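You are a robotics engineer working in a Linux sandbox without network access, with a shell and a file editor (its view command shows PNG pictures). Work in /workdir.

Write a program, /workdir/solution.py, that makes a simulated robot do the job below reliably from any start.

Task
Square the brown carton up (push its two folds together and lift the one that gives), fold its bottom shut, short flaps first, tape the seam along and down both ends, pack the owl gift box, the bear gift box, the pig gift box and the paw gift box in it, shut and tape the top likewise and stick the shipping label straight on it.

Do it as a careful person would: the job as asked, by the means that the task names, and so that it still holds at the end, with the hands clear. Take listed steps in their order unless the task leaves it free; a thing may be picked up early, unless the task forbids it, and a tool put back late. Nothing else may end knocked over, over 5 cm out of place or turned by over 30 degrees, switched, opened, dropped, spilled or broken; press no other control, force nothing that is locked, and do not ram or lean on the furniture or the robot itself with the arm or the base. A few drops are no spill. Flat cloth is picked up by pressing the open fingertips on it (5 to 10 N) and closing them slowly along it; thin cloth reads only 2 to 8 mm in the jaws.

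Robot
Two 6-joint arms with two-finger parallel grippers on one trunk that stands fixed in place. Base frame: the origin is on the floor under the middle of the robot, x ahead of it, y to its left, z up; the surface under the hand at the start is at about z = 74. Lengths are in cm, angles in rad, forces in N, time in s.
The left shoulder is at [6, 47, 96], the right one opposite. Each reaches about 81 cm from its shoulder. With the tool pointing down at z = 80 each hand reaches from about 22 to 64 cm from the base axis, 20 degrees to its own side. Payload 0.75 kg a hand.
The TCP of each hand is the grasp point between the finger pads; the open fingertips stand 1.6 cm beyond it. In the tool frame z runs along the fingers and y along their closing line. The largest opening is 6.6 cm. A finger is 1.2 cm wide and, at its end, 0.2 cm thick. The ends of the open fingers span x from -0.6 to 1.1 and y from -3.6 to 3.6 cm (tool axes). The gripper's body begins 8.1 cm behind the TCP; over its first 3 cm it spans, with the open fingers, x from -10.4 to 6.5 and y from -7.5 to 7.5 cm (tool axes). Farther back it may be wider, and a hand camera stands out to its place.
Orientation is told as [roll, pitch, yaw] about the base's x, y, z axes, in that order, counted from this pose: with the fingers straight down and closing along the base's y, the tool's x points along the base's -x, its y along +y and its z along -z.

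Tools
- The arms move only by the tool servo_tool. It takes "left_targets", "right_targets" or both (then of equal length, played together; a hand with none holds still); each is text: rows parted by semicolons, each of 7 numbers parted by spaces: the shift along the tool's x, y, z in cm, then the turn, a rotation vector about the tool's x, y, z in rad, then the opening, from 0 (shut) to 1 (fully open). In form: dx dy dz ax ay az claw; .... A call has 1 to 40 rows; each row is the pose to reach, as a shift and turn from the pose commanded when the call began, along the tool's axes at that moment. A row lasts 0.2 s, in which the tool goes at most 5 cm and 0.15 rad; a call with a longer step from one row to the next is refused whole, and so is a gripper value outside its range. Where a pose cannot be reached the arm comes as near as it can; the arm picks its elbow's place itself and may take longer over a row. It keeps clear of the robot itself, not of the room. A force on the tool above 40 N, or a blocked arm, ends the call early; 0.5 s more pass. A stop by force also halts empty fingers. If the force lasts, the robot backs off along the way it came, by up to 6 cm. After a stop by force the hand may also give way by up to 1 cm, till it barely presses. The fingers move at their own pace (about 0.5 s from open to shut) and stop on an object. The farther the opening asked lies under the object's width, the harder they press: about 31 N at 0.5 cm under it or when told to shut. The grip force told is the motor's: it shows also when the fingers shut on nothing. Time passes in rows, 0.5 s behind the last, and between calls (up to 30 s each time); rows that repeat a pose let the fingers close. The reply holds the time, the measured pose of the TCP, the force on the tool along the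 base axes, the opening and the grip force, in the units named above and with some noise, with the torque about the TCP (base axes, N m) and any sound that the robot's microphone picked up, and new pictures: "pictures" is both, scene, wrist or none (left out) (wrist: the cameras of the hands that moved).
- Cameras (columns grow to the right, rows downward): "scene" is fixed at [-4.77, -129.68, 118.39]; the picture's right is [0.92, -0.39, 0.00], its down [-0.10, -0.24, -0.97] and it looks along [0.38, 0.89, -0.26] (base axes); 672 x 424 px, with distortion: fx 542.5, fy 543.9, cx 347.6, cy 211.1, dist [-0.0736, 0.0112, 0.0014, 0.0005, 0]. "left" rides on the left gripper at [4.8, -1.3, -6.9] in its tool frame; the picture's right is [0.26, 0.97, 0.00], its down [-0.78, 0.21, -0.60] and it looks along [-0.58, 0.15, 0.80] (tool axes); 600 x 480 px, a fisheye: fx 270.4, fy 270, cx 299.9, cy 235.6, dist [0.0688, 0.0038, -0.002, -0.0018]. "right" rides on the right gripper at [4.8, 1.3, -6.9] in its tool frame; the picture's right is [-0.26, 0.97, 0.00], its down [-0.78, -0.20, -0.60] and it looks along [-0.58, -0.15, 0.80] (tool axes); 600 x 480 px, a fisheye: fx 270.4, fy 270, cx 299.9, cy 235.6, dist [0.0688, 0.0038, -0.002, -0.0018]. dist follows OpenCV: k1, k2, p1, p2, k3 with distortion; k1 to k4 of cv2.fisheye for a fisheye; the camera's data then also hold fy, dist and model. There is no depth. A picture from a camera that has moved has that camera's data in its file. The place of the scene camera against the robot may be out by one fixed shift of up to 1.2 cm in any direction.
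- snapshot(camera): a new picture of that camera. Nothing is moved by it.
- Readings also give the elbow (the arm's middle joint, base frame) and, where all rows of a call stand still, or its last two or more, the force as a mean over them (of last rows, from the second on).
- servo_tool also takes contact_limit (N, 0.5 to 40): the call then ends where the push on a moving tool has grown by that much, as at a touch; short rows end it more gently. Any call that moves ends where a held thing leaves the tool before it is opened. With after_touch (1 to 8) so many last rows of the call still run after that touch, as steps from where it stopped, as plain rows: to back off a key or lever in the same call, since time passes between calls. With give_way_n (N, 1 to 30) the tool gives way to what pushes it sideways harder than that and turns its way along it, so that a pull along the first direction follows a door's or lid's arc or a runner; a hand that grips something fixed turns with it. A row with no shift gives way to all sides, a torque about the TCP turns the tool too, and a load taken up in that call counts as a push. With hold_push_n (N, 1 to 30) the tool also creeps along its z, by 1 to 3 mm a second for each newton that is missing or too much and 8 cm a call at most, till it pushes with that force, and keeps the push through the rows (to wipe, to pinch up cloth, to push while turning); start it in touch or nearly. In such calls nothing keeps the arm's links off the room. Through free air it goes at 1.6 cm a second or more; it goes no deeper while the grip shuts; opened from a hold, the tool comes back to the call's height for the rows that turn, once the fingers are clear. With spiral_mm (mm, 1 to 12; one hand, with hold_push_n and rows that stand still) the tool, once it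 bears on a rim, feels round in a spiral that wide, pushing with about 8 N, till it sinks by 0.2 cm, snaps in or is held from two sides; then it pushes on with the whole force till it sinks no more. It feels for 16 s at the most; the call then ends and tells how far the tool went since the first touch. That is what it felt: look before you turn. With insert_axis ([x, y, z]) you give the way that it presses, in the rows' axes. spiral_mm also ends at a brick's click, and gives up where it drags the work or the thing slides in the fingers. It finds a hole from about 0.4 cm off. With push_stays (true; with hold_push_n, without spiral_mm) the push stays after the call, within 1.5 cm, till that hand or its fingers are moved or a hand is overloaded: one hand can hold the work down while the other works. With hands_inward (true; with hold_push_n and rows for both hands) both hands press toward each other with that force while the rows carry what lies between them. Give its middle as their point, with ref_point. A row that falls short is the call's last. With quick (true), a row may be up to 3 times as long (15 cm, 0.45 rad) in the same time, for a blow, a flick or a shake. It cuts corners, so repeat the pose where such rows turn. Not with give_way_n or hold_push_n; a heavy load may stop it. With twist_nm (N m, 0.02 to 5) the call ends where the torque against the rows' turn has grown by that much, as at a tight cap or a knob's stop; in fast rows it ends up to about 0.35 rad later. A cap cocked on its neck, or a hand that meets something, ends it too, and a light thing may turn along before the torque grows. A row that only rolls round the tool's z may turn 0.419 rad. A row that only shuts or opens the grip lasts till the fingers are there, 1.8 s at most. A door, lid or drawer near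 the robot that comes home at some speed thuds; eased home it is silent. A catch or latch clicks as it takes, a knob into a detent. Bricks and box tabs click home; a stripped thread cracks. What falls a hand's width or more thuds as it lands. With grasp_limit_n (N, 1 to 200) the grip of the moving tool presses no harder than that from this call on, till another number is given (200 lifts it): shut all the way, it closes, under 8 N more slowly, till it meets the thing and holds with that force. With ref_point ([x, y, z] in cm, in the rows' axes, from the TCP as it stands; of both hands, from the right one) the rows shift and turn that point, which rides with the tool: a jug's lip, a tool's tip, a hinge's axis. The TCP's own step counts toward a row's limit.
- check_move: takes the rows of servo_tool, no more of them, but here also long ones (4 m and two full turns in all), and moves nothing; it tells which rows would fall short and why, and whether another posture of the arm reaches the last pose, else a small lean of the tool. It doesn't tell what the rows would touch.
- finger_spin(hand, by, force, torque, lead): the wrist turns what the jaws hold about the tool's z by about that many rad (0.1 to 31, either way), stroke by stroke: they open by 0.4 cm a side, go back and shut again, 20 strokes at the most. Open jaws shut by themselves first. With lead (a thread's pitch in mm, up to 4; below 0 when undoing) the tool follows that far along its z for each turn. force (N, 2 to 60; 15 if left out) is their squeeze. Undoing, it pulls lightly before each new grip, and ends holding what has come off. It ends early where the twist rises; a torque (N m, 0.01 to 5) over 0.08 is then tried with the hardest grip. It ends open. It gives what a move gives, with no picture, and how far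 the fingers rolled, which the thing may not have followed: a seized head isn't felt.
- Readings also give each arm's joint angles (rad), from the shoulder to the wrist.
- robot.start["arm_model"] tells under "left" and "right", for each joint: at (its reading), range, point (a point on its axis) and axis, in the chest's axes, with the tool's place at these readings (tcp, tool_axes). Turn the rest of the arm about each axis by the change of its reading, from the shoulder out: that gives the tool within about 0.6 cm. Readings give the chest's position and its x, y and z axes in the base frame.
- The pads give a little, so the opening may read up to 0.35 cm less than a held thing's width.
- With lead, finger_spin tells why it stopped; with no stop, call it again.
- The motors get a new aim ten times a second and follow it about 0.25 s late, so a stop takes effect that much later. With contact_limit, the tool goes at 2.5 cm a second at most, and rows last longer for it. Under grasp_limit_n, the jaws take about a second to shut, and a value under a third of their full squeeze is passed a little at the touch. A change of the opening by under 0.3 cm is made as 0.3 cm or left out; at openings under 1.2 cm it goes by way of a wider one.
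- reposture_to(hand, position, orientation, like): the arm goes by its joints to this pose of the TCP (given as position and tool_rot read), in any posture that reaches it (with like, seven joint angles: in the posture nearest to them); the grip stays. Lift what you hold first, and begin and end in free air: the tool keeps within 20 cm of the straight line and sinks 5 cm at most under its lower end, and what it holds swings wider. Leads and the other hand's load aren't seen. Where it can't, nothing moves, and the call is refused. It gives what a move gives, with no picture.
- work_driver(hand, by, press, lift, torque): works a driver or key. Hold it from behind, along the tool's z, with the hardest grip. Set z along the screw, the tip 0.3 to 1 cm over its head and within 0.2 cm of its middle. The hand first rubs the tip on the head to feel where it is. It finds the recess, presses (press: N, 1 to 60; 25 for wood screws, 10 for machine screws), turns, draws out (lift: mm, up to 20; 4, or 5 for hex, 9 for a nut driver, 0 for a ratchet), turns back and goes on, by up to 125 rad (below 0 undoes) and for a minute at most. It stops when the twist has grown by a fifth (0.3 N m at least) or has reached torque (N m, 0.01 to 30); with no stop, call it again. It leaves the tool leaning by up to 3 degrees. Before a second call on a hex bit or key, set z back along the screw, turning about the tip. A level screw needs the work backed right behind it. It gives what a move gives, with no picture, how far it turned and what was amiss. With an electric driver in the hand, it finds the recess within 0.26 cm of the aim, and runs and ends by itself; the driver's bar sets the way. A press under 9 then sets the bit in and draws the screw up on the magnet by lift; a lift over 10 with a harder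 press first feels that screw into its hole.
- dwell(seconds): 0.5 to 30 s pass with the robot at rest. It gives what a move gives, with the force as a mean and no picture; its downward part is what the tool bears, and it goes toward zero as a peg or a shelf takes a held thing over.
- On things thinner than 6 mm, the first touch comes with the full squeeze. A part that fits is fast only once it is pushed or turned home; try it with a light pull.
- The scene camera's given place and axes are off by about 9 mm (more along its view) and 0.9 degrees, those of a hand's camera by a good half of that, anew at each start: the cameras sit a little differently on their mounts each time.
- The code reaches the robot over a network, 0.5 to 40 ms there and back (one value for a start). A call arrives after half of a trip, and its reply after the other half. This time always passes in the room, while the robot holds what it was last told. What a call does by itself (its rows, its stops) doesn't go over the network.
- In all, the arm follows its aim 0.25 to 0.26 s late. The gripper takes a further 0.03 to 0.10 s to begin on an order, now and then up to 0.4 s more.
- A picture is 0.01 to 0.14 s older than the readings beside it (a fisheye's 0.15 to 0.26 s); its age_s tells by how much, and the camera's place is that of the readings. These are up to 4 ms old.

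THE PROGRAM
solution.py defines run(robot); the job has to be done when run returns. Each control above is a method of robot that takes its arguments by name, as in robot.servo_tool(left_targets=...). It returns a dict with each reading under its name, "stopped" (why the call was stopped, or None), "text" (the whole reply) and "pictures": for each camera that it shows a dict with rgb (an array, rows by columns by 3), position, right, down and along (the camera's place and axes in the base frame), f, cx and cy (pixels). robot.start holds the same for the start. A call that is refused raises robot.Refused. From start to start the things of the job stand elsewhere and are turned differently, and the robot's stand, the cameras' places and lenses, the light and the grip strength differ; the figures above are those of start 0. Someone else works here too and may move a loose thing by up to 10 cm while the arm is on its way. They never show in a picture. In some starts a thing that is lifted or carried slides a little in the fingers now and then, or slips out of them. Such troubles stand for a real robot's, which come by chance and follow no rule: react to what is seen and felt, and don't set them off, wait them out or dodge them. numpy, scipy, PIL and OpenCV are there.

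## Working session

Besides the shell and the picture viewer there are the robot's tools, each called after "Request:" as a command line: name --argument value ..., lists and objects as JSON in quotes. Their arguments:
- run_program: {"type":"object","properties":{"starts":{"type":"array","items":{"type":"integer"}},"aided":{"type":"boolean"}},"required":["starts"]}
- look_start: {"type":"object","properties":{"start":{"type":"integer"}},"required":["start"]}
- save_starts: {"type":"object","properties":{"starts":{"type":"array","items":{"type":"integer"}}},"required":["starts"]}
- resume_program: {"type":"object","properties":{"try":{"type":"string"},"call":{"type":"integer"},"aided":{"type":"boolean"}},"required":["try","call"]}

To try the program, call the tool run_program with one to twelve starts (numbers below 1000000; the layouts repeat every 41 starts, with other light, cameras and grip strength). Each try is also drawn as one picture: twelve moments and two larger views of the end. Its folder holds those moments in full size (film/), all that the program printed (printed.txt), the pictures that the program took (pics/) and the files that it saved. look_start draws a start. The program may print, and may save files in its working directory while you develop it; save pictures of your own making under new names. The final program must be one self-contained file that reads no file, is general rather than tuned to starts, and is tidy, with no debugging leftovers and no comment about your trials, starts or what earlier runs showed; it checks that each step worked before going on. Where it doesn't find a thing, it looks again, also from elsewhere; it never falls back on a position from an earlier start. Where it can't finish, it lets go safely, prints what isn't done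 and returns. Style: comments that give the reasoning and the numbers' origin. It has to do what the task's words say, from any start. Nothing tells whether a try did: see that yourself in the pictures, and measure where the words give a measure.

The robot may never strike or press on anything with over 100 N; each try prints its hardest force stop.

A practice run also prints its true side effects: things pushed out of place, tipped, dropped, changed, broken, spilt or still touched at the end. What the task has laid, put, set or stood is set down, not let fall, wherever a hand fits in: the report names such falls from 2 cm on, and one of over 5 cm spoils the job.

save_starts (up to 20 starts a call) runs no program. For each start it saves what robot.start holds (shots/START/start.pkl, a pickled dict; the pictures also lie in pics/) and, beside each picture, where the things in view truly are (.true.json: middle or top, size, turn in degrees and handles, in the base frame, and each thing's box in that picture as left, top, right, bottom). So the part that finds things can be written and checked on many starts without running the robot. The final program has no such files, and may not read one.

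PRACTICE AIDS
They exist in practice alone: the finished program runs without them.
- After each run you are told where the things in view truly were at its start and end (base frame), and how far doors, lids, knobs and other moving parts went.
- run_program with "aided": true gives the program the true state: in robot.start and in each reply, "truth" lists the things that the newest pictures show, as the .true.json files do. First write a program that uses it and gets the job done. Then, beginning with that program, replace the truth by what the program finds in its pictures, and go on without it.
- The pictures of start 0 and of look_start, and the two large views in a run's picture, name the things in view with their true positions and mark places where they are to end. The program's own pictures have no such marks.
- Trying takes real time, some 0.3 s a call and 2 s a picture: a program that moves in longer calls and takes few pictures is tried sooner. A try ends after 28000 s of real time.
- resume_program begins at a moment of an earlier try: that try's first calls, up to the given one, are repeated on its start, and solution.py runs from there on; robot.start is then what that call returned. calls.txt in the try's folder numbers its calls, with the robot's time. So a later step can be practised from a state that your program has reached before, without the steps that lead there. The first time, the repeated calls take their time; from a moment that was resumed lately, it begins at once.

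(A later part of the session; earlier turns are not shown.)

```bash
cd /workdir && cat p/70_plans.py
```

```text
# ==== Planning the steps ==========================================================================
# Each planner lists the ways in which a step could be done and returns the one with most room.

PAD = at(z=0.5)  # the pads bear 0.5 cm behind the fingertips; a held thing swivels about that point
ALL_ROUND = range(-180, 180, 45)


def plan_look(scene, hand, beside, target, distance, slope, azimuth=None):
    """A pose from which the hand's camera looks down on a point at about this slope. The point is
    put some 20 degrees from the fingers' line, where the open fingers hide nothing."""
    o = options(azimuth=range(-180, 180, 20), slope=slope - vec(0, 10, 20, 30, -10),
                roll=range(-180, 180, 30), off=(8, 20, 32), far=(1, 0.85, 1.2))
    paths = (at(*target) @ rz(o.azimuth) @ ry(o.slope) @ rx(o.roll) @ at(-distance * o.far)
             @ ry(o.off - 90) @ DOWN @ at(*-CAMERA[hand.side]))
    cost = ((o.slope - slope) / 15) ** 2 + ((o.off - 20) / 20) ** 2 + (4 * (o.far - 1)) ** 2
    cost += norm(posture(hand.side, paths)[0] - posture(hand.side, hand.aim)[0]) / 300
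    if azimuth is not None:
        cost += (wrap(o.azimuth - azimuth) / 25) ** 2
    return scene.best(hand.side, paths, 1, scene.blocks(), o, cost, hand.load.bulk, beside, 3.5)


def plan_tour(scene, side, beside, random):
    """Nine poses that look at the things, in postures as unlike each other as can be."""
    marks = np.array([place(block.pose) for block in scene.blocks()])
    o = options(draw=range(1500))
    targets = 0.7 * random.choice(marks, o.draw.shape) + 0.3 * marks.mean(0)
    azimuth, slope, roll, far = random.uniform((-180, 30, -70, 20), (180, 90, 70, 34), o.draw.T.shape + (4,)).T
    paths = (at(*np.moveaxis(targets, -1, 0)) @ rz(azimuth) @ ry(slope) @ rx(roll) @ at(-far) @ ry(-70)
             @ DOWN @ at(*-CAMERA[side]))
    plans = scene.ranked(side, paths, 1, scene.blocks(), o, beside=beside, enough=5, count=90)
    poses = np.array([plan.path[0] for plan in plans if plan.room > 4])
    expect(len(poses) >= 9, f'the {side} hand has no room to look round')
    joints, chosen = posture(side, poses)[0] / (20, 15, 25, 25, 18, 80), [0]
    while len(chosen) < 9:
        chosen.append(norm(joints[:, None] - joints[chosen]).min(1).argmax())
    return poses[sorted(chosen, key=lambda k: -joints[k, 5])]


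# ---- Gift boxes

def plan_take_gift(scene, name, side, carton=None):
    """Across a side that fits the jaws, at the box's middle, so that it hangs in balance; and, if
    it is to go into a carton, with a grip that gets it there."""
    gift = scene.things[name]
    fits = [a for a, half in ((0, gift.half[1]), (90, gift.half[0])) if 2 * half < JAW - 1]
    o = options(azimuth=[a + turn for a in fits for turn in (0, 180)],
                lean=(-25, -12, 0, 10, 20, 28, 36, 45), tilt=(0, -12, 12), along=vec(0, -0.25, 0.25, -0.5, 0.5) * gift.half[0])
    grips = rz(o.azimuth) @ at(o.along) @ pointing(0, o.lean, 0, o.tilt) @ PAD
    cost = ((o.lean - PACKING_LEAN) / 15) ** 2 + (o.tilt / 8) ** 2 + o.along ** 2
    plans = scene.ranked(side, gift.pose @ grips @ at(z=vec(-13, -6, 0)), 1, scene.blocks(name), o, cost,
                         enough=1.2, count=12 if carton else 1)
    if carton:
        plans = [tightened(plan, plan_pack(scene, carton, name, side, inv(gift.pose) @ plan.path[-1]).room)
                 for plan in plans]
    return min(plans, key=lambda plan: plan.cost)


def plan_lift(scene, hand):
    """Straight up, or first aside if the box lies under the label or a flap."""
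    o = options(aside=(0, 2, 4), azimuth=ALL_ROUND)
    aside = o.aside * vec(0.5, 1, 1, 1, 1)
    paths = at(aside * cos(o.azimuth), aside * sin(o.azimuth), vec(0.8, 1.2, 3, 5, 8)) @ hand.aim
    return scene.best(hand.side, paths, hand.width / JAW, scene.blocks(), o, o.aside / 10, hand.load.bulk, enough=1)


def plan_park_gift(scene, gift, side, grip, needed, packer):
    """To a free place that the other steps don't need, within easy reach of the hand that packs.
    The other hand may also choose a needed place, from which the box is then moved on."""
    radius = norm(gift.half[:2])
    spots = lattice(range(22, 64, 2), range(-50, 44, 2), [TABLE + gift.half[2]])
    there = balls(spots[:, None], radius)
    free = np.array([scene.gaps(there, scene.blocks()).min(1), scene.inside_edge(spots) - radius + 1,
                     gap_between(there, needed)])
    crowded, outside, in_the_way = np.maximum(5 - free, 0) ** 2 / 2 + 99 * (free < 1)
    reach = norm(spots[:, None, :2] - [SHOULDER[side][:2], SHOULDER[packer][:2]])
    costs = (crowded + outside + np.minimum(in_the_way, 999 if side == packer else 4)
             + (np.maximum(np.abs(reach - 46).max(1) - 8, 0) / 3) ** 2 + norm(spots - place(gift.pose)) / 30)
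    o = options(spot=np.argsort(costs)[:300], turn=range(0, 360, 20))
    k = o.spot.astype(int)
    paths = at(spots[k, 0], spots[k, 1], spots[k, 2] + vec(7, 0)) @ rz(o.turn) @ grip
    plans = scene.ranked(side, paths, 1, scene.blocks(), o,
                         costs[k] + np.abs(wrap(o.turn - yaw(gift.pose))) / 200, enough=3, count=400)

    def later(plan):
        taking = plan_take_gift(scene.without(gift=gift.but(pose=plan.path[-1] @ inv(grip))), 'gift', packer)
        yield tightened(taking, 6 * taking.room, 3)

    return cheapest([(plan.cost, plan) for plan in plans], later)[0]


# The order of packing, and for each box how far from the seam it goes and on top of which. The
# short flaps have to swing far into the carton to stay shut, so the boxes go in two stacks across
# its middle, where those flaps leave 6 cm free.
SLOTS = {'owl': (-3.2, None), 'pig': (5.0, None), 'paw': (4.8, 'pig'), 'bear': (-3.2, 'owl')}
PACKING_LEAN = 28  # lifts the hand's bracket over the rim, and still keeps its camera off the boxes


def slot(name):
    """The box's middle in the carton's frame."""
    y, below = SLOTS[name]
    return vec(0, y, BOARD - WALL + GIFT_SIZES[name][2] / 2 + (GIFT_SIZES[below][2] if below else 0))


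def plan_pack(scene, carton, name, side, grip):
    """Down near the middle, out to the slot below the rim but above the other boxes, and down.

    The box may come down a little tilted; it then stands on an edge and settles when let go.
    """
    half, (_, y, z) = vec(*GIFT_SIZES[name]) / 2, slot(name)
    o = options(turn=range(-90, 181, 90 if half[0] == half[1] else 180),
                pitch=(0, -6, 6, -14, 14), tilt=(0, -8, 8))
    attitude = rz(o.turn) @ rx(o.tilt) @ ry(o.pitch)
    heights = z - half[2] + np.abs(attitude[..., 2, :3]) @ half + vec(19, 9, 5.5, 0)
    paths = carton.pose @ at(0, y * vec(0.3, 0.5, 1, 1), heights) @ attitude @ grip
    packed = [Block(carton.pose @ at(*slot(other)) @ rz(90), vec(*GIFT_SIZES[other]) / 2, 1)
              for other in itertools.takewhile(name.__ne__, SLOTS)]
    blocks = scene.blocks('carton', *SLOTS) + worked_on(carton.blocks(), 0.1) + packed
    return scene.best(side, paths, 0.92, blocks, o, (o.pitch / 10) ** 2 + (o.tilt / 10) ** 2, enough=1.5)


# ---- Squaring up

def plan_drag(scene, carton, goal):
    """Open fingertips, pressed on the middle of the flat or taped carton, slide it over the table."""
    middle = at(0, -9, 1.2) if isinstance(carton, Flat) else at(z=0.3)
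    o = options(roll=ALL_ROUND, y=(0, -3, -6) if isinstance(carton, Flat) else [0])
    track = blend(carton.pose, goal.pose, vec(0, 0, 0.33, 0.67, 1, 1))
    paths = track @ middle @ at(0, o.y, vec(5, 0, 0, 0, 0, 5)) @ pointing(o.roll, 0)
    blocks = scene.blocks('carton')
    plan = scene.best(RIGHT, paths, 1, blocks, o, np.abs(o.y) / 3 + np.abs(o.roll) / 400)
    sweep = moved(track, carton.bulk)
    gaps = scene.gaps(sweep, blocks)[:, len(FIXED) + 2:]
    spare = (gaps - np.minimum(gaps[0], 1.5)).min(initial=0)
    return tightened(plan, 2 + 2 * spare)._replace(swept=np.concatenate([plan.swept, sweep], 1))


def on_arc(angle):
    """Where the right fold is, in the flat carton's frame, when the short walls have risen so."""
    return at(0, -LENGTH - 2 * WIDTH * cos(angle), BOARD / 2 + 2 * WIDTH * sin(angle))


OVERBEND = 133  # creases spring back by some 45 degrees, and the walls' go no further than 135


def plan_square(scene, flat, risen=Flat.ANGLE):
    """The ends of shut fingers against the two folds, leaning so that nothing else touches them.
    A flat pad would bear on both layers and hold them shut."""
    o = options(x=(0, -2.5, 2.5), lean=(35, 40, 46), swing=(0, -20, 20, -40, 40), roll=(90, -90))
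    cost = (o.x / 3) ** 2 + (o.swing / 30) ** 2
    blocks = scene.blocks('carton')
    wall = Block(flat.pose @ at(0, LENGTH) @ rx(5) @ at(z=WIDTH), vec(DEPTH, 0.2, WIDTH), 5)
    paths = (flat.pose @ at(o.x, LENGTH + vec(2.2, 2.2, 0.3, 5, 12), vec(8, 0, 0, 6, 17))
             @ pointing(o.swing - 90, o.lean, o.roll))
    left = scene.best(LEFT, paths, 0, blocks + [wall], o, cost + ((o.lean - 42) / 15) ** 2)
    way = np.concatenate([at(0, -LENGTH - 2 * WIDTH - 2.2, vec(8, 0)), at(0, -2.2) @ on_arc(vec(risen)),
                          on_arc(np.linspace(risen, OVERBEND, 6))])
    paths = flat.pose @ at(o.x) @ way @ pointing(o.swing + 90, o.lean, o.roll)
    right = scene.best(RIGHT, paths, 0, blocks, o,
                       cost + ((o.lean - 35) / 15) ** 2 + ((o.x - left.choice.x) / 3) ** 2)
    # Overbent, the left wall leans far out, and the carton may have slid 2 cm that way.
    leaning = flat.pose @ at(0, LENGTH + 2) @ rx(90 - OVERBEND) @ at(z=WIDTH)
    sweep = moved(leaning, filling((DEPTH, 0.2, WIDTH), 0.8))
    return tightened(left, scene.gaps(sweep, blocks).min()), right


def plan_stand(scene, tube, goal):
    """The upper bottom flap is pinched close to its crease, where it hardly bends. The carton is
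    tipped onto its top flaps and turned, just clear of the table."""
    o = options(roll=(0, 180), lean=(0, -10, 10, -20, 20), short=(0.8, 2.2), turn=(0, 180), lift=(3, 9))
    grip = at(0, WIDTH + BOARD / 2, o.short) @ pointing(0, o.lean, o.roll)
    slanted = at(0, WIDTH + BOARD / 2, o.short) @ pointing(0, o.lean, o.roll, -10)  # clears the bench
    middle = tube.pose @ at(z=-WALL / 2)
    share, tipped = vec(0, 0.05, 0.15, 0.4, 0.7, 1, 1), vec(90, 60, 30, 0, 0, 0, 0)
    x, y, _ = (place(middle) + np.outer(share, place(goal.pose) - place(middle))).T
    z = TABLE + (WIDTH + BOARD) * sin(tipped) + (goal.height - WALL / 2) * cos(tipped) + o.lift * vec(1, 1, 1, 1, 1, 1, 0)
    track = (at(x, y, z) @ rz(yaw(middle) + share * wrap(yaw(goal.pose) + o.turn - yaw(middle)))
             @ rx(tipped) @ at(z=WALL / 2))
    paths = chain(tube.pose @ at(0, vec(0.5, 0), vec(11, 0)) @ slanted, track @ grip, at(z=9.5) @ track[:, -1:] @ grip)
    cost = (o.lean / 15) ** 2 + o.short / 2 + o.lift / 20
    blocks = scene.blocks('carton')
    frames = chain(np.tile(tube.pose, (1, 2, 1, 1)), track, track[:, -1:])
    sweeps = moved(track, tube.bulk)
    cost = cost[:, 0] + np.maximum(2 - scene.gaps(sweeps, blocks).min((1, 2)), 0) ** 2
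    flap = Block(frames @ tube.parts[3].pose @ at(z=-1.5), tube.parts[3].half, 9)
    return scene.best(RIGHT, paths, 0.9, blocks + [flap], o, cost)


# ---- Flaps

def plan_bend(scene, carton, pair, angle):
    """Both hands at once push opposite flaps round their creases, so that the light carton stays
    where it is. The fingertips go nearer to the crease as the flap turns in, not to run off it."""
    inward = angle > 0
    flaps = carton.flaps[list(pair)]
    first = min(flaps.min(), 50) if inward else flaps.max()
    angles = np.linspace(first, angle, 9)
    radii = np.interp(angles * np.sign(angle), (-45, 0, 45, 90, 130), (7, 6.3, 6.3, 5.3, 4.8))
    ends = vec(FLAP, radii[0]) * sin(first)
    beside = ends.min() - 2.7 if inward else ends.max() + 2.9
    xs = np.r_[beside, beside, radii * sin(angles)]
    heights = np.r_[max(FLAP * cos(flaps).max() + 3, 7), radii[0] * cos(first), radii * cos(angles)]
    # Past 90 degrees a finger that leans more would bear on the rim.
    lean = 10 if not inward else 42 if angle <= 90 else 0
    o = options(lean=lean + vec(0, -12, 8), tilt=(0, -15, 15, -28, 28, -40, 40), roll=ALL_ROUND, y=(0, -2, 2))
    cost = ((o.lean - lean) / 15) ** 2 + (o.tilt / 35) ** 2 + (o.roll % 90) / 200 + (o.y / 2) ** 2
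    way = at(xs, o.y, heights) @ pointing(0, o.lean, o.roll, o.tilt)
    panels = [block for i, block in enumerate(carton.blocks()) if i not in pair]
    blocks = scene.blocks('carton') + worked_on(panels, 3)
    creases = carton.pose @ carton.creases[list(pair)]
    if norm(place(creases[0]) - SHOULDER[LEFT]) - norm(place(creases[0]) - SHOULDER[RIGHT]) > \
            norm(place(creases[1]) - SHOULDER[LEFT]) - norm(place(creases[1]) - SHOULDER[RIGHT]):
        creases = creases[::-1]
    return best_pair(*(scene.ranked(side, crease @ way, 0, blocks, o, cost, enough=1.5, count=50)
                       for side, crease in zip(SIDES, creases)))


def plan_slide(scene, carton, goal, side=RIGHT, beside=NOTHING):
    """One flap is pinched down to its crease, and the carton is led over the table by it."""
    standing = [i for i in range(4) if abs(carton.flaps[i]) < 55]
    expect(standing, 'no flap stands up to lead the carton by')
    o = options(flap=standing, roll=(90, -90), tilt=(0, -15, 15), short=(0.8, 2.5))
    flap = o.flap.astype(int)
    share = vec(0, 0, 0.25, 0.5, 0.75, 1, 1)
    track = (at(*np.outer(place(goal.pose) - place(carton.pose), share)) @ carton.pose
             @ rz(share * wrap(yaw(goal.pose) - yaw(carton.pose), 180)))
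    creases = track @ carton.creases[flap] @ ry(carton.flaps[flap])
    paths = creases @ at(z=o.short + vec(10, 0, 0, 0, 0, 0, 10)) @ pointing(0, 0, o.roll, o.tilt)
    cost = (o.tilt / 20) ** 2 + o.short / 2 + (carton.flaps[flap] / 40) ** 2
    edge = Block(creases @ at(z=FLAP / 2 - 1.5), vec(0.2, WIDTH, FLAP / 2), 9)
    return scene.best(side, paths, 0.6, scene.blocks('carton') + [edge], o, cost, beside=beside)


# ---- Taping

# The nose-heavy gun may swivel in the fingers until its handle rests against the palm, at about
# 50 degrees. So the hand takes it leaning almost that much.
GUN_HANG = 43


def gun_grip(hang):
    """The hand in the gun's frame: at the front of the handle, which is nearest to its balance,
    and with the camera toward the nose, so that the handle has room to swivel up."""
    return at(4.85) @ pointing(0, hang, 180) @ PAD


def gun_at(x, z, tilt, y=0.0):
    """The gun in the carton's frame, with its roller at x, y, z and its handle `tilt` ahead."""
    return at(x, y, z) @ ry(90 + tilt) @ rx(-90) @ at(*-Gun.ROLLER)


def plan_take_gun(scene, gun):
    """The wrist's end stop may be in the way; a grip a little askew just turns the gun."""
    o = options(askew=(0, -4, 4, -8, 8, -12, 12), hang=GUN_HANG - vec(0, 7, 14))
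    paths = gun.pose @ at(4.85, 0, vec(13, 5, 0)) @ rz(o.askew) @ at(-4.85) @ gun_grip(o.hang)
    scene = scene.without('gun')
    scene.bare = np.maximum(scene.bare, 3)  # there is no other grip, whatever lies near
    return scene.best(RIGHT, paths, 0.8, scene.blocks(), o,
                      (o.askew / 10) ** 2 + ((o.hang - GUN_HANG) / 12) ** 2, enough=1)


def plan_right_gun(scene, gun, home):
    """A fallen gun is led over the table by its handle, as far toward its place as the arm can.
    One that stands is rolled until it tips onto its proper side; one on the wrong side, until it
    stands."""
    o = options(share=(1, 0.75, 0.5, 0.25, 0), lean=(0, -20, 20, 40), roll=(0, 180))
    rolled = 90 * round(atan2(gun.pose[2, 1], gun.pose[2, 2]) / 90)
    share, level = np.linspace(0, 1, 6), at(*place(gun.pose @ at(*Gun.HUB))) @ rz(yaw(gun.pose))
    track = (blend(level, home.pose @ at(*Gun.HUB), o.share * share)
             @ rx({0: 0, 90: -55, -90: 55}.get(rolled, 85) * share) @ inv(level) @ gun.pose)
    rims = np.vstack([Gun.outline[:, 0], Gun.ROLLER + lattice([0], [-1.25], (-2.4, 2.4))])
    lowest = apply(track, rims)[..., 2].min(-1)
    track = at(z=lowest[:, :1] - lowest) @ track
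    paths = track @ at(4.85) @ rx(-rolled) @ pointing(0, o.lean, o.roll) @ PAD
    paths = chain(paths[:, :1] @ at(z=-11), paths, at(z=3) @ paths[:, -1:] @ at(z=-8))
    blocks = scene.blocks('gun')
    gaps = np.delete(scene.gaps(moved(track, Gun.bulk), blocks), 1, -1).min(-1)
    cost = 6 * (1 - o.share) + np.abs(o.lean) / 30 + 30 * np.maximum(np.minimum(gaps[:, :1], 1) - gaps, 0)
    return scene.best(RIGHT, paths, 0.9, blocks, o, cost.max(1), enough=1.5)


# The roller's way: x, z, the gun's tilt, and the push along x and z. The roller's radius is 1.25,
# and the gun gives by 0.5 in the fingers. Tape sticks under about 4 N and takes as much to unwind.
# The roller goes wide of both corners, because it would catch in the step between the flaps and
# the wall; the tape is drawn taut over them.
ON_WALL, ON_TOP, TAPE_DOWN = LENGTH + BOARD + 0.75, BOARD / 2 + 0.75, -4.5
TAPE_START = vec((-16, -1, -40, 0, 0), (-ON_WALL - 2, TAPE_DOWN, -40, 0, 0),
                 (-ON_WALL - 0.5, TAPE_DOWN, -40, 1, 0), (-ON_WALL, TAPE_DOWN, -40, 5.5, 0))
TAPE_UP = vec((-ON_WALL, -3, -40, 5.5, 4), (-ON_WALL, 0.2, -40, 5.5, 5), (-12.3, 1.4, -35, 3, 5),
              (-11.7, 1.9, -28, 2, 3), (-10.8, 1.4, -15, 2, -3), (-10.5, ON_TOP, -8, 1, -12),
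              (-3, ON_TOP, 0, 2, -13))
TAPE_ON = vec((5, ON_TOP, 15, 2, -13), (10, ON_TOP, 35, 2, -12), (12, ON_TOP, 40, 1, -9),
              (13, 1.4, 45, 0, -4), (14.3, 0.9, 62, 0, 0), (14.3, -1.7, 62, 0, 0),
              (ON_WALL, -1.7, 62, -5.5, 0), (ON_WALL, TAPE_DOWN, 62, -5.5, -1))
TAPE_CUT = vec(*[(ON_WALL, TAPE_DOWN, tilt, -4, 0) for tilt in (48, 40, 32, 24)])
TAPE_OFF = vec((17, TAPE_DOWN, 35, 0, 0), (16, 8, 10, 0, 0))


def plan_hold(scene, carton):
    """The left hand's two holds: open, with a finger on each long flap and its camera looking
    along the seam; and, once the tape holds the flaps, shut and beside the gun's way."""
    shut = carton.with_flaps(range(4), 90)
    blocks = scene.blocks('carton', 'gun') + worked_on(shut.blocks(), 5)
    o = options(azimuth=(150, 160, 170, 180), lean=(28, 35, 42, 48))
    paths = carton.pose @ at(6, 0, vec(10, 0.3)) @ pointing(o.azimuth, o.lean)
    both = scene.best(LEFT, paths, 1, blocks, o, ((o.azimuth - 170) / 25) ** 2 + ((o.lean - 35) / 15) ** 2)
    o = options(azimuth=(95, 110, 125, 140), lean=(40, 47), x=(1, 3))
    paths = carton.pose @ at(o.x, -5.8, vec(5, 0.4)) @ pointing(o.azimuth, o.lean)
    return both, scene.best(LEFT, paths, 0, blocks, o, ((o.azimuth - 110) / 25) ** 2 + o.x / 5 - o.lean / 50 + 1)


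def plan_tape(scene, carton, grip, holds):
    halves = np.vstack([TAPE_START, TAPE_UP]), np.vstack([TAPE_ON, TAPE_CUT, TAPE_OFF])
    path = carton.pose @ gun_at(*np.vstack(halves).T[:3]) @ grip
    beside = np.repeat([hold.swept[-1] for hold in holds], [len(half) for half in halves], 0)
    return scene.best(RIGHT, path[None], 0.3, scene.blocks('carton', 'gun'), options(only=[0]),
                      load=moved(inv(grip), Gun.bulk), beside=beside, enough=1.5)


# ---- Turning over

def plan_steady(scene, carton):
    """The left fingertips on the taped end, to pin the carton while the right ones push in."""
    o = options(azimuth=range(140, 260, 20), lean=(10, 20, 30, 40), x=(1, 3))
    paths = carton.pose @ at(o.x, 5.5, vec(8, 0.4)) @ pointing(o.azimuth, o.lean)
    return scene.best(LEFT, paths, 0, scene.blocks('carton'), o, (o.lean / 40) ** 2 + o.x / 5)


def plan_turn_over(scene, carton, goal):
    """A shut carton offers only one grip: the side edge of a long flap at its open end. One finger
    nudges the short flap in to get behind it. The carton is rolled over about the seam with that
    flap passing over the top. The hand then points upward, which the table doesn't allow, so the
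    carton is set on its far edge and laid down while the flap swivels in the fingers."""
    o = options(pitch=(28, 34), level=(2, 8), high=(20, 23), late=(0, 1), flap=(1, -1))
    half = carton.height / 2
    start = carton.pose @ at(z=-half)

    def grip(pitch, out=0.0):
        return (at(1.8 - LENGTH - out, o.flap * (WIDTH + BOARD / 2), 3.7 - half)
                @ pointing(0, 90 - pitch) @ PAD)

    tilts = (o.pitch + o.level) * vec(1, 0.75, 0.5, 0.25, 0)
    landing = (goal.pose @ at(LENGTH + 0.2, 0, -goal.height) @ ry(tilts)
               @ at(-LENGTH - 0.2, 0, half + BOARD / 2) @ rx(180))
    rolled = np.linspace(0, 1, 9)
    share = np.where(o.late, rolled ** 2, rolled)
    first, last = place(start) + 8 * Z, place(landing[:, :1]) + 4 * Z
    x, y, z = np.moveaxis(first + share[..., None] * (last - first), -1, 0)
    z = z + (TABLE + o.high - z) * sin(180 * rolled)
    track = (at(x, y, z) @ rz(yaw(start) + share * wrap(yaw(goal.pose) - yaw(start)))
             @ ry(tilts[:, :1] * np.maximum(2 * rolled - 1, 0)) @ rx(180 * o.flap * rolled))
    paths = chain(start @ at(z=vec(10, 0, 0)) @ grip(o.pitch, vec(5, 4, 0)), track @ grip(o.pitch),
                  landing @ grip(tilts - o.level),
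                  at(z=vec(0, 10)) @ landing[:, -1:] @ grip(-o.level, 5))
    blocks = scene.blocks('carton')
    gaps = scene.gaps(moved(track, balls(carton.bulk[:, :3] + half * Z, 2.5)), blocks, bare=-1)
    cost = (o.pitch - 28) / 10 + (o.high - 20) / 20 + o.level / 20 + (o.flap < 0)
    cost = cost[:, 0] + np.maximum(2.5 - gaps.min((1, 2)), 0) ** 2
    return scene.best(RIGHT, paths, 0.5, blocks, o, cost)


# ---- The label

LABEL_BITE = 1.6  # of the 2.4 cm that overhang the feeder


def plan_take_label(scene, feeder):
    """By the faces of its free end, with the hand as level as its bulk allows; then back and up."""
    o = options(roll=(90, -90), askew=(0, -10, 10, -20, 20, -30, 30), lean=(70, 62))
    paths = (feeder.pose @ at(LABEL_BITE) @ rz(o.askew)
             @ at(vec(-6, -3.5, 0, -2, -5, -6), 0, vec(5, -0.2, -0.2, 0.2, 2, 14))
             @ pointing(0, o.lean, o.roll))
    return scene.best(LEFT, paths, 0.5, scene.blocks('feeder'), o,
                      (o.askew / 15) ** 2 + (70 - o.lean) / 8)


def label_grip(taken):
    """The hand in the label's frame. The label takes the fingers' slope, and droops 13 degrees."""
    return at(LABEL_BITE) @ ry(-13) @ rz(taken.askew) @ pointing(0, 90, taken.roll)


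def label_spot(carton, choice):
    """Along the seam on one half of the top, as the leaflet shows."""
    return carton.pose @ at(0, choice.half, BOARD / 2) @ rz(choice.turn) @ at(-Label.HALF[0])


def plan_lay_label(scene, carton, grip):
    """Straight down; the far end touches first, too lightly to stick, and slides into place."""
    o = options(half=(3.5, -3.5), turn=(0, 180), lean=(65, 58))
    (x, y, _), fingers = place(grip), grip[:3, 2]
    paths = (label_spot(carton, o) @ at(x, y) @ rz(atan2(fingers[1], fingers[0]))
             @ at(vec(-0.5, 0, -3, -5, -8), 0, vec(10, 0.6, 0.6, 1.3, 7))
             @ pointing(0, o.lean, -90 * np.sign(grip[2, 1])))
    blocks = scene.blocks('carton') + worked_on(carton.blocks(), 9)
    return scene.best(LEFT, paths, 0.2, blocks, o, (65 - o.lean) / 10)


def plan_pat(scene, label, spots, beside=NOTHING):
    """The right fingertips come down on these spots of the label, counted from its middle."""
    o = options(azimuth=range(-90, 91, 30), lean=(10, 25), roll=(0, 180))
    points = apply(label.pose @ at(Label.HALF[0]), [(*spots[0], 9), *((*spot, 0.2) for spot in spots)])
    blocks = scene.blocks('carton', 'label') + worked_on(scene.things['carton'].blocks(), 9)
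    return scene.best(RIGHT, at(*points.T) @ pointing(o.azimuth, o.lean, o.roll), 0, blocks, o, o.lean / 50,
                      beside=beside, enough=1.5)


# ---- Where each step is done

SHORT_FOLD, LONG_FOLD = 145, 90  # a crease that is held for 20 s keeps 0.6 of its bend
EASED, SPREAD = -20, -45  # flaps that stand so are out of a hand's way, or of a loaded one's
SPLAY, SPLAYED = {EASED: -35, SPREAD: -72}, (EASED, EASED, SPREAD, SPREAD)


def cheapest(candidates, planner):
    """Of (cost, value) pairs, the value for which the planner's plans add least, with these."""
    lowest, choice = np.inf, None
    for cost, value in sorted(candidates, key=lambda candidate: candidate[0]):
        plans, more = [], iter(planner(value))
        while cost < lowest - 0.3:
            plan = next(more, None)
            if plan is None:
                lowest, choice = cost, (value, plans)
            else:
                plans.append(plan)
                cost += plan.cost
    expect(choice, 'there is no room for the carton on the table')
    return choice


def carton_spots(scene, carton, xs, ys, azimuths, inside):
    """Places where the carton stands clear, with its middle at least `inside` the table's edge."""
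    for x, y, azimuth in lattice(xs, ys, azimuths):
        spot = carton.standing(x, y, azimuth)
        room = scene.gaps(moved(spot.pose, spot.bulk), scene.blocks('carton')).min()
        margin = scene.inside_edge(place(spot.pose)) - inside
        if room > 1 and margin > 0:
            yield max(4 - room, 0) ** 2 / 3 + max(4 - margin, 0) ** 2 / 8, spot


def spots_near(scene, carton, xs, ys, turns, bother):
    x, y, _ = place(carton.pose)
    for cost, spot in carton_spots(scene, carton, x + vec(*xs), y + vec(*ys), yaw(carton.pose) + vec(*turns), 7):
        yield cost + bother + apart(spot.pose, carton.pose)[0] / 8, spot


def taping_plans(scene, carton):
    holds = plan_hold(scene, carton)
    yield from holds
    for hang in (GUN_HANG - 8, GUN_HANG + 10):
        yield plan_tape(scene, carton, gun_grip(hang), holds)


def upright_at(carton, flaps):
    return Carton(None, flaps, floored=True).put_at(carton)


def choose_taping_spot(scene):
    """The gun gets round both ends only if the seam runs from the far right to the near left."""
    def plans(carton):
        yield from taping_plans(scene, upright_at(carton, SPLAYED))
        shut = carton.with_flaps(range(4), 90)
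        x, y, _ = place(carton.pose)
        yield plan_turn_over(scene, shut, upright_at(carton, SPLAYED).standing(x, y + 6, 105))
        yield plan_steady(scene, shut)
        yield from taping_plans(scene, carton)
        for end in (carton.with_flaps(LONG, EASED), upright_at(carton, SPLAYED)):
            yield from plan_bend(scene, end.with_flaps(SHORT, 90), LONG, LONG_FOLD)

    spots = carton_spots(scene, Carton(None), range(32, 49, 2), range(-26, -3, 2), (127, 135, 143, 151), 7.5)
    return cheapest([(cost + (norm(place(spot.pose) - SHOULDER[RIGHT]) / 4 - 11.7) ** 2 / 4, spot)
                     for cost, spot in spots], plans)


def choose_folding_spot(scene, taping):
    """For the short flaps the left hand points straight down, so the taping spot may be too far."""
    def plans(carton):
        for end in (carton.with_flaps(LONG, EASED), upright_at(carton, SPLAYED)):
            yield from plan_bend(scene, end, SHORT, SHORT_FOLD)
            if carton is not taping:
                yield plan_slide(scene, end.with_flaps(SHORT, 90), end.put_at(taping))
        yield from plan_bend(scene, carton, LONG, SPLAY[EASED])

    return cheapest([(0, taping), *spots_near(scene, taping, range(-8, 5, 2), range(0, 15, 2), (0, -15, -30), 3)], plans)


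def packing_plans(scene, carton, side):
    for name in ('paw', 'pig', 'owl', 'bear'):
        yield plan_pack(scene, carton, name, side, pointing(0, PACKING_LEAN) @ PAD)


def choose_packing_spot(scene, taping, side=LEFT):
    """Near enough to the left arm, and where the right one can set the carton down and fetch it."""
    def plans(carton):
        yield from packing_plans(scene, carton, side)
        yield plan_turn_over(scene, taping.with_flaps(range(4), 90), carton)
        yield plan_slide(scene, carton.with_flaps(range(4), 0), carton, LEFT)
        yield plan_slide(scene, carton, upright_at(taping, SPLAYED))
        for pair in (LONG, SHORT):
            yield from plan_bend(scene, carton.with_flaps(pair, 0), pair, SPLAY[SPLAYED[pair[0]]])

    return cheapest(carton_spots(scene, upright_at(taping, SPLAYED), range(28, 47, 2), range(-18, 13, 2),
                                 (85, 95, 105, 115, 125, 135), 5.5), plans)


def choose_squaring_spot(scene, flat, folding):
    """Where the carton lies, or else the nearest place with room for both hands at its folds. The
    fingertips slide it far better than they turn it."""
    def plans(spot):
        yield from plan_square(scene, spot)
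        yield plan_stand(scene, raised(Flat(spot.pose @ at(0, 2)), 90), folding)
        if spot is not flat:
            yield plan_drag(scene, flat, spot)

    spots = [(0, flat)]
    for x, y, turn in lattice(range(-15, 7, 3), range(-12, 19, 3), (0, -12, 12, -24, 24)):
        middle = at(x, y) @ flat.pose @ Flat.MIDDLE @ rz(turn)
        ends = apply(middle, [(0, -LENGTH - WIDTH - 3, 0), (0, LENGTH + WIDTH + 3, 0)])
        if scene.inside_edge(ends).min() > 7:
            spots.append((6 + np.hypot(x, y) / 8 + abs(turn) / 2, Flat(middle @ inv(Flat.MIDDLE))))
    return cheapest(spots, plans)


def choose_labelling_spot(scene, carton):
    """Where the carton stands, or else the nearest place that leaves the way to the feeder free."""
    def plans(spot):
        there = scene.without(carton=spot)
        yield (taken := plan_take_label(there, scene.things['feeder']))
        yield plan_lay_label(there, spot, label_grip(taken.choice))
        if spot is not carton:
            yield plan_drag(scene, carton, spot)

    return cheapest([(0, carton), *spots_near(scene, carton, range(-8, 5, 2), range(-16, 9, 2), [0], 8)], plans)
```

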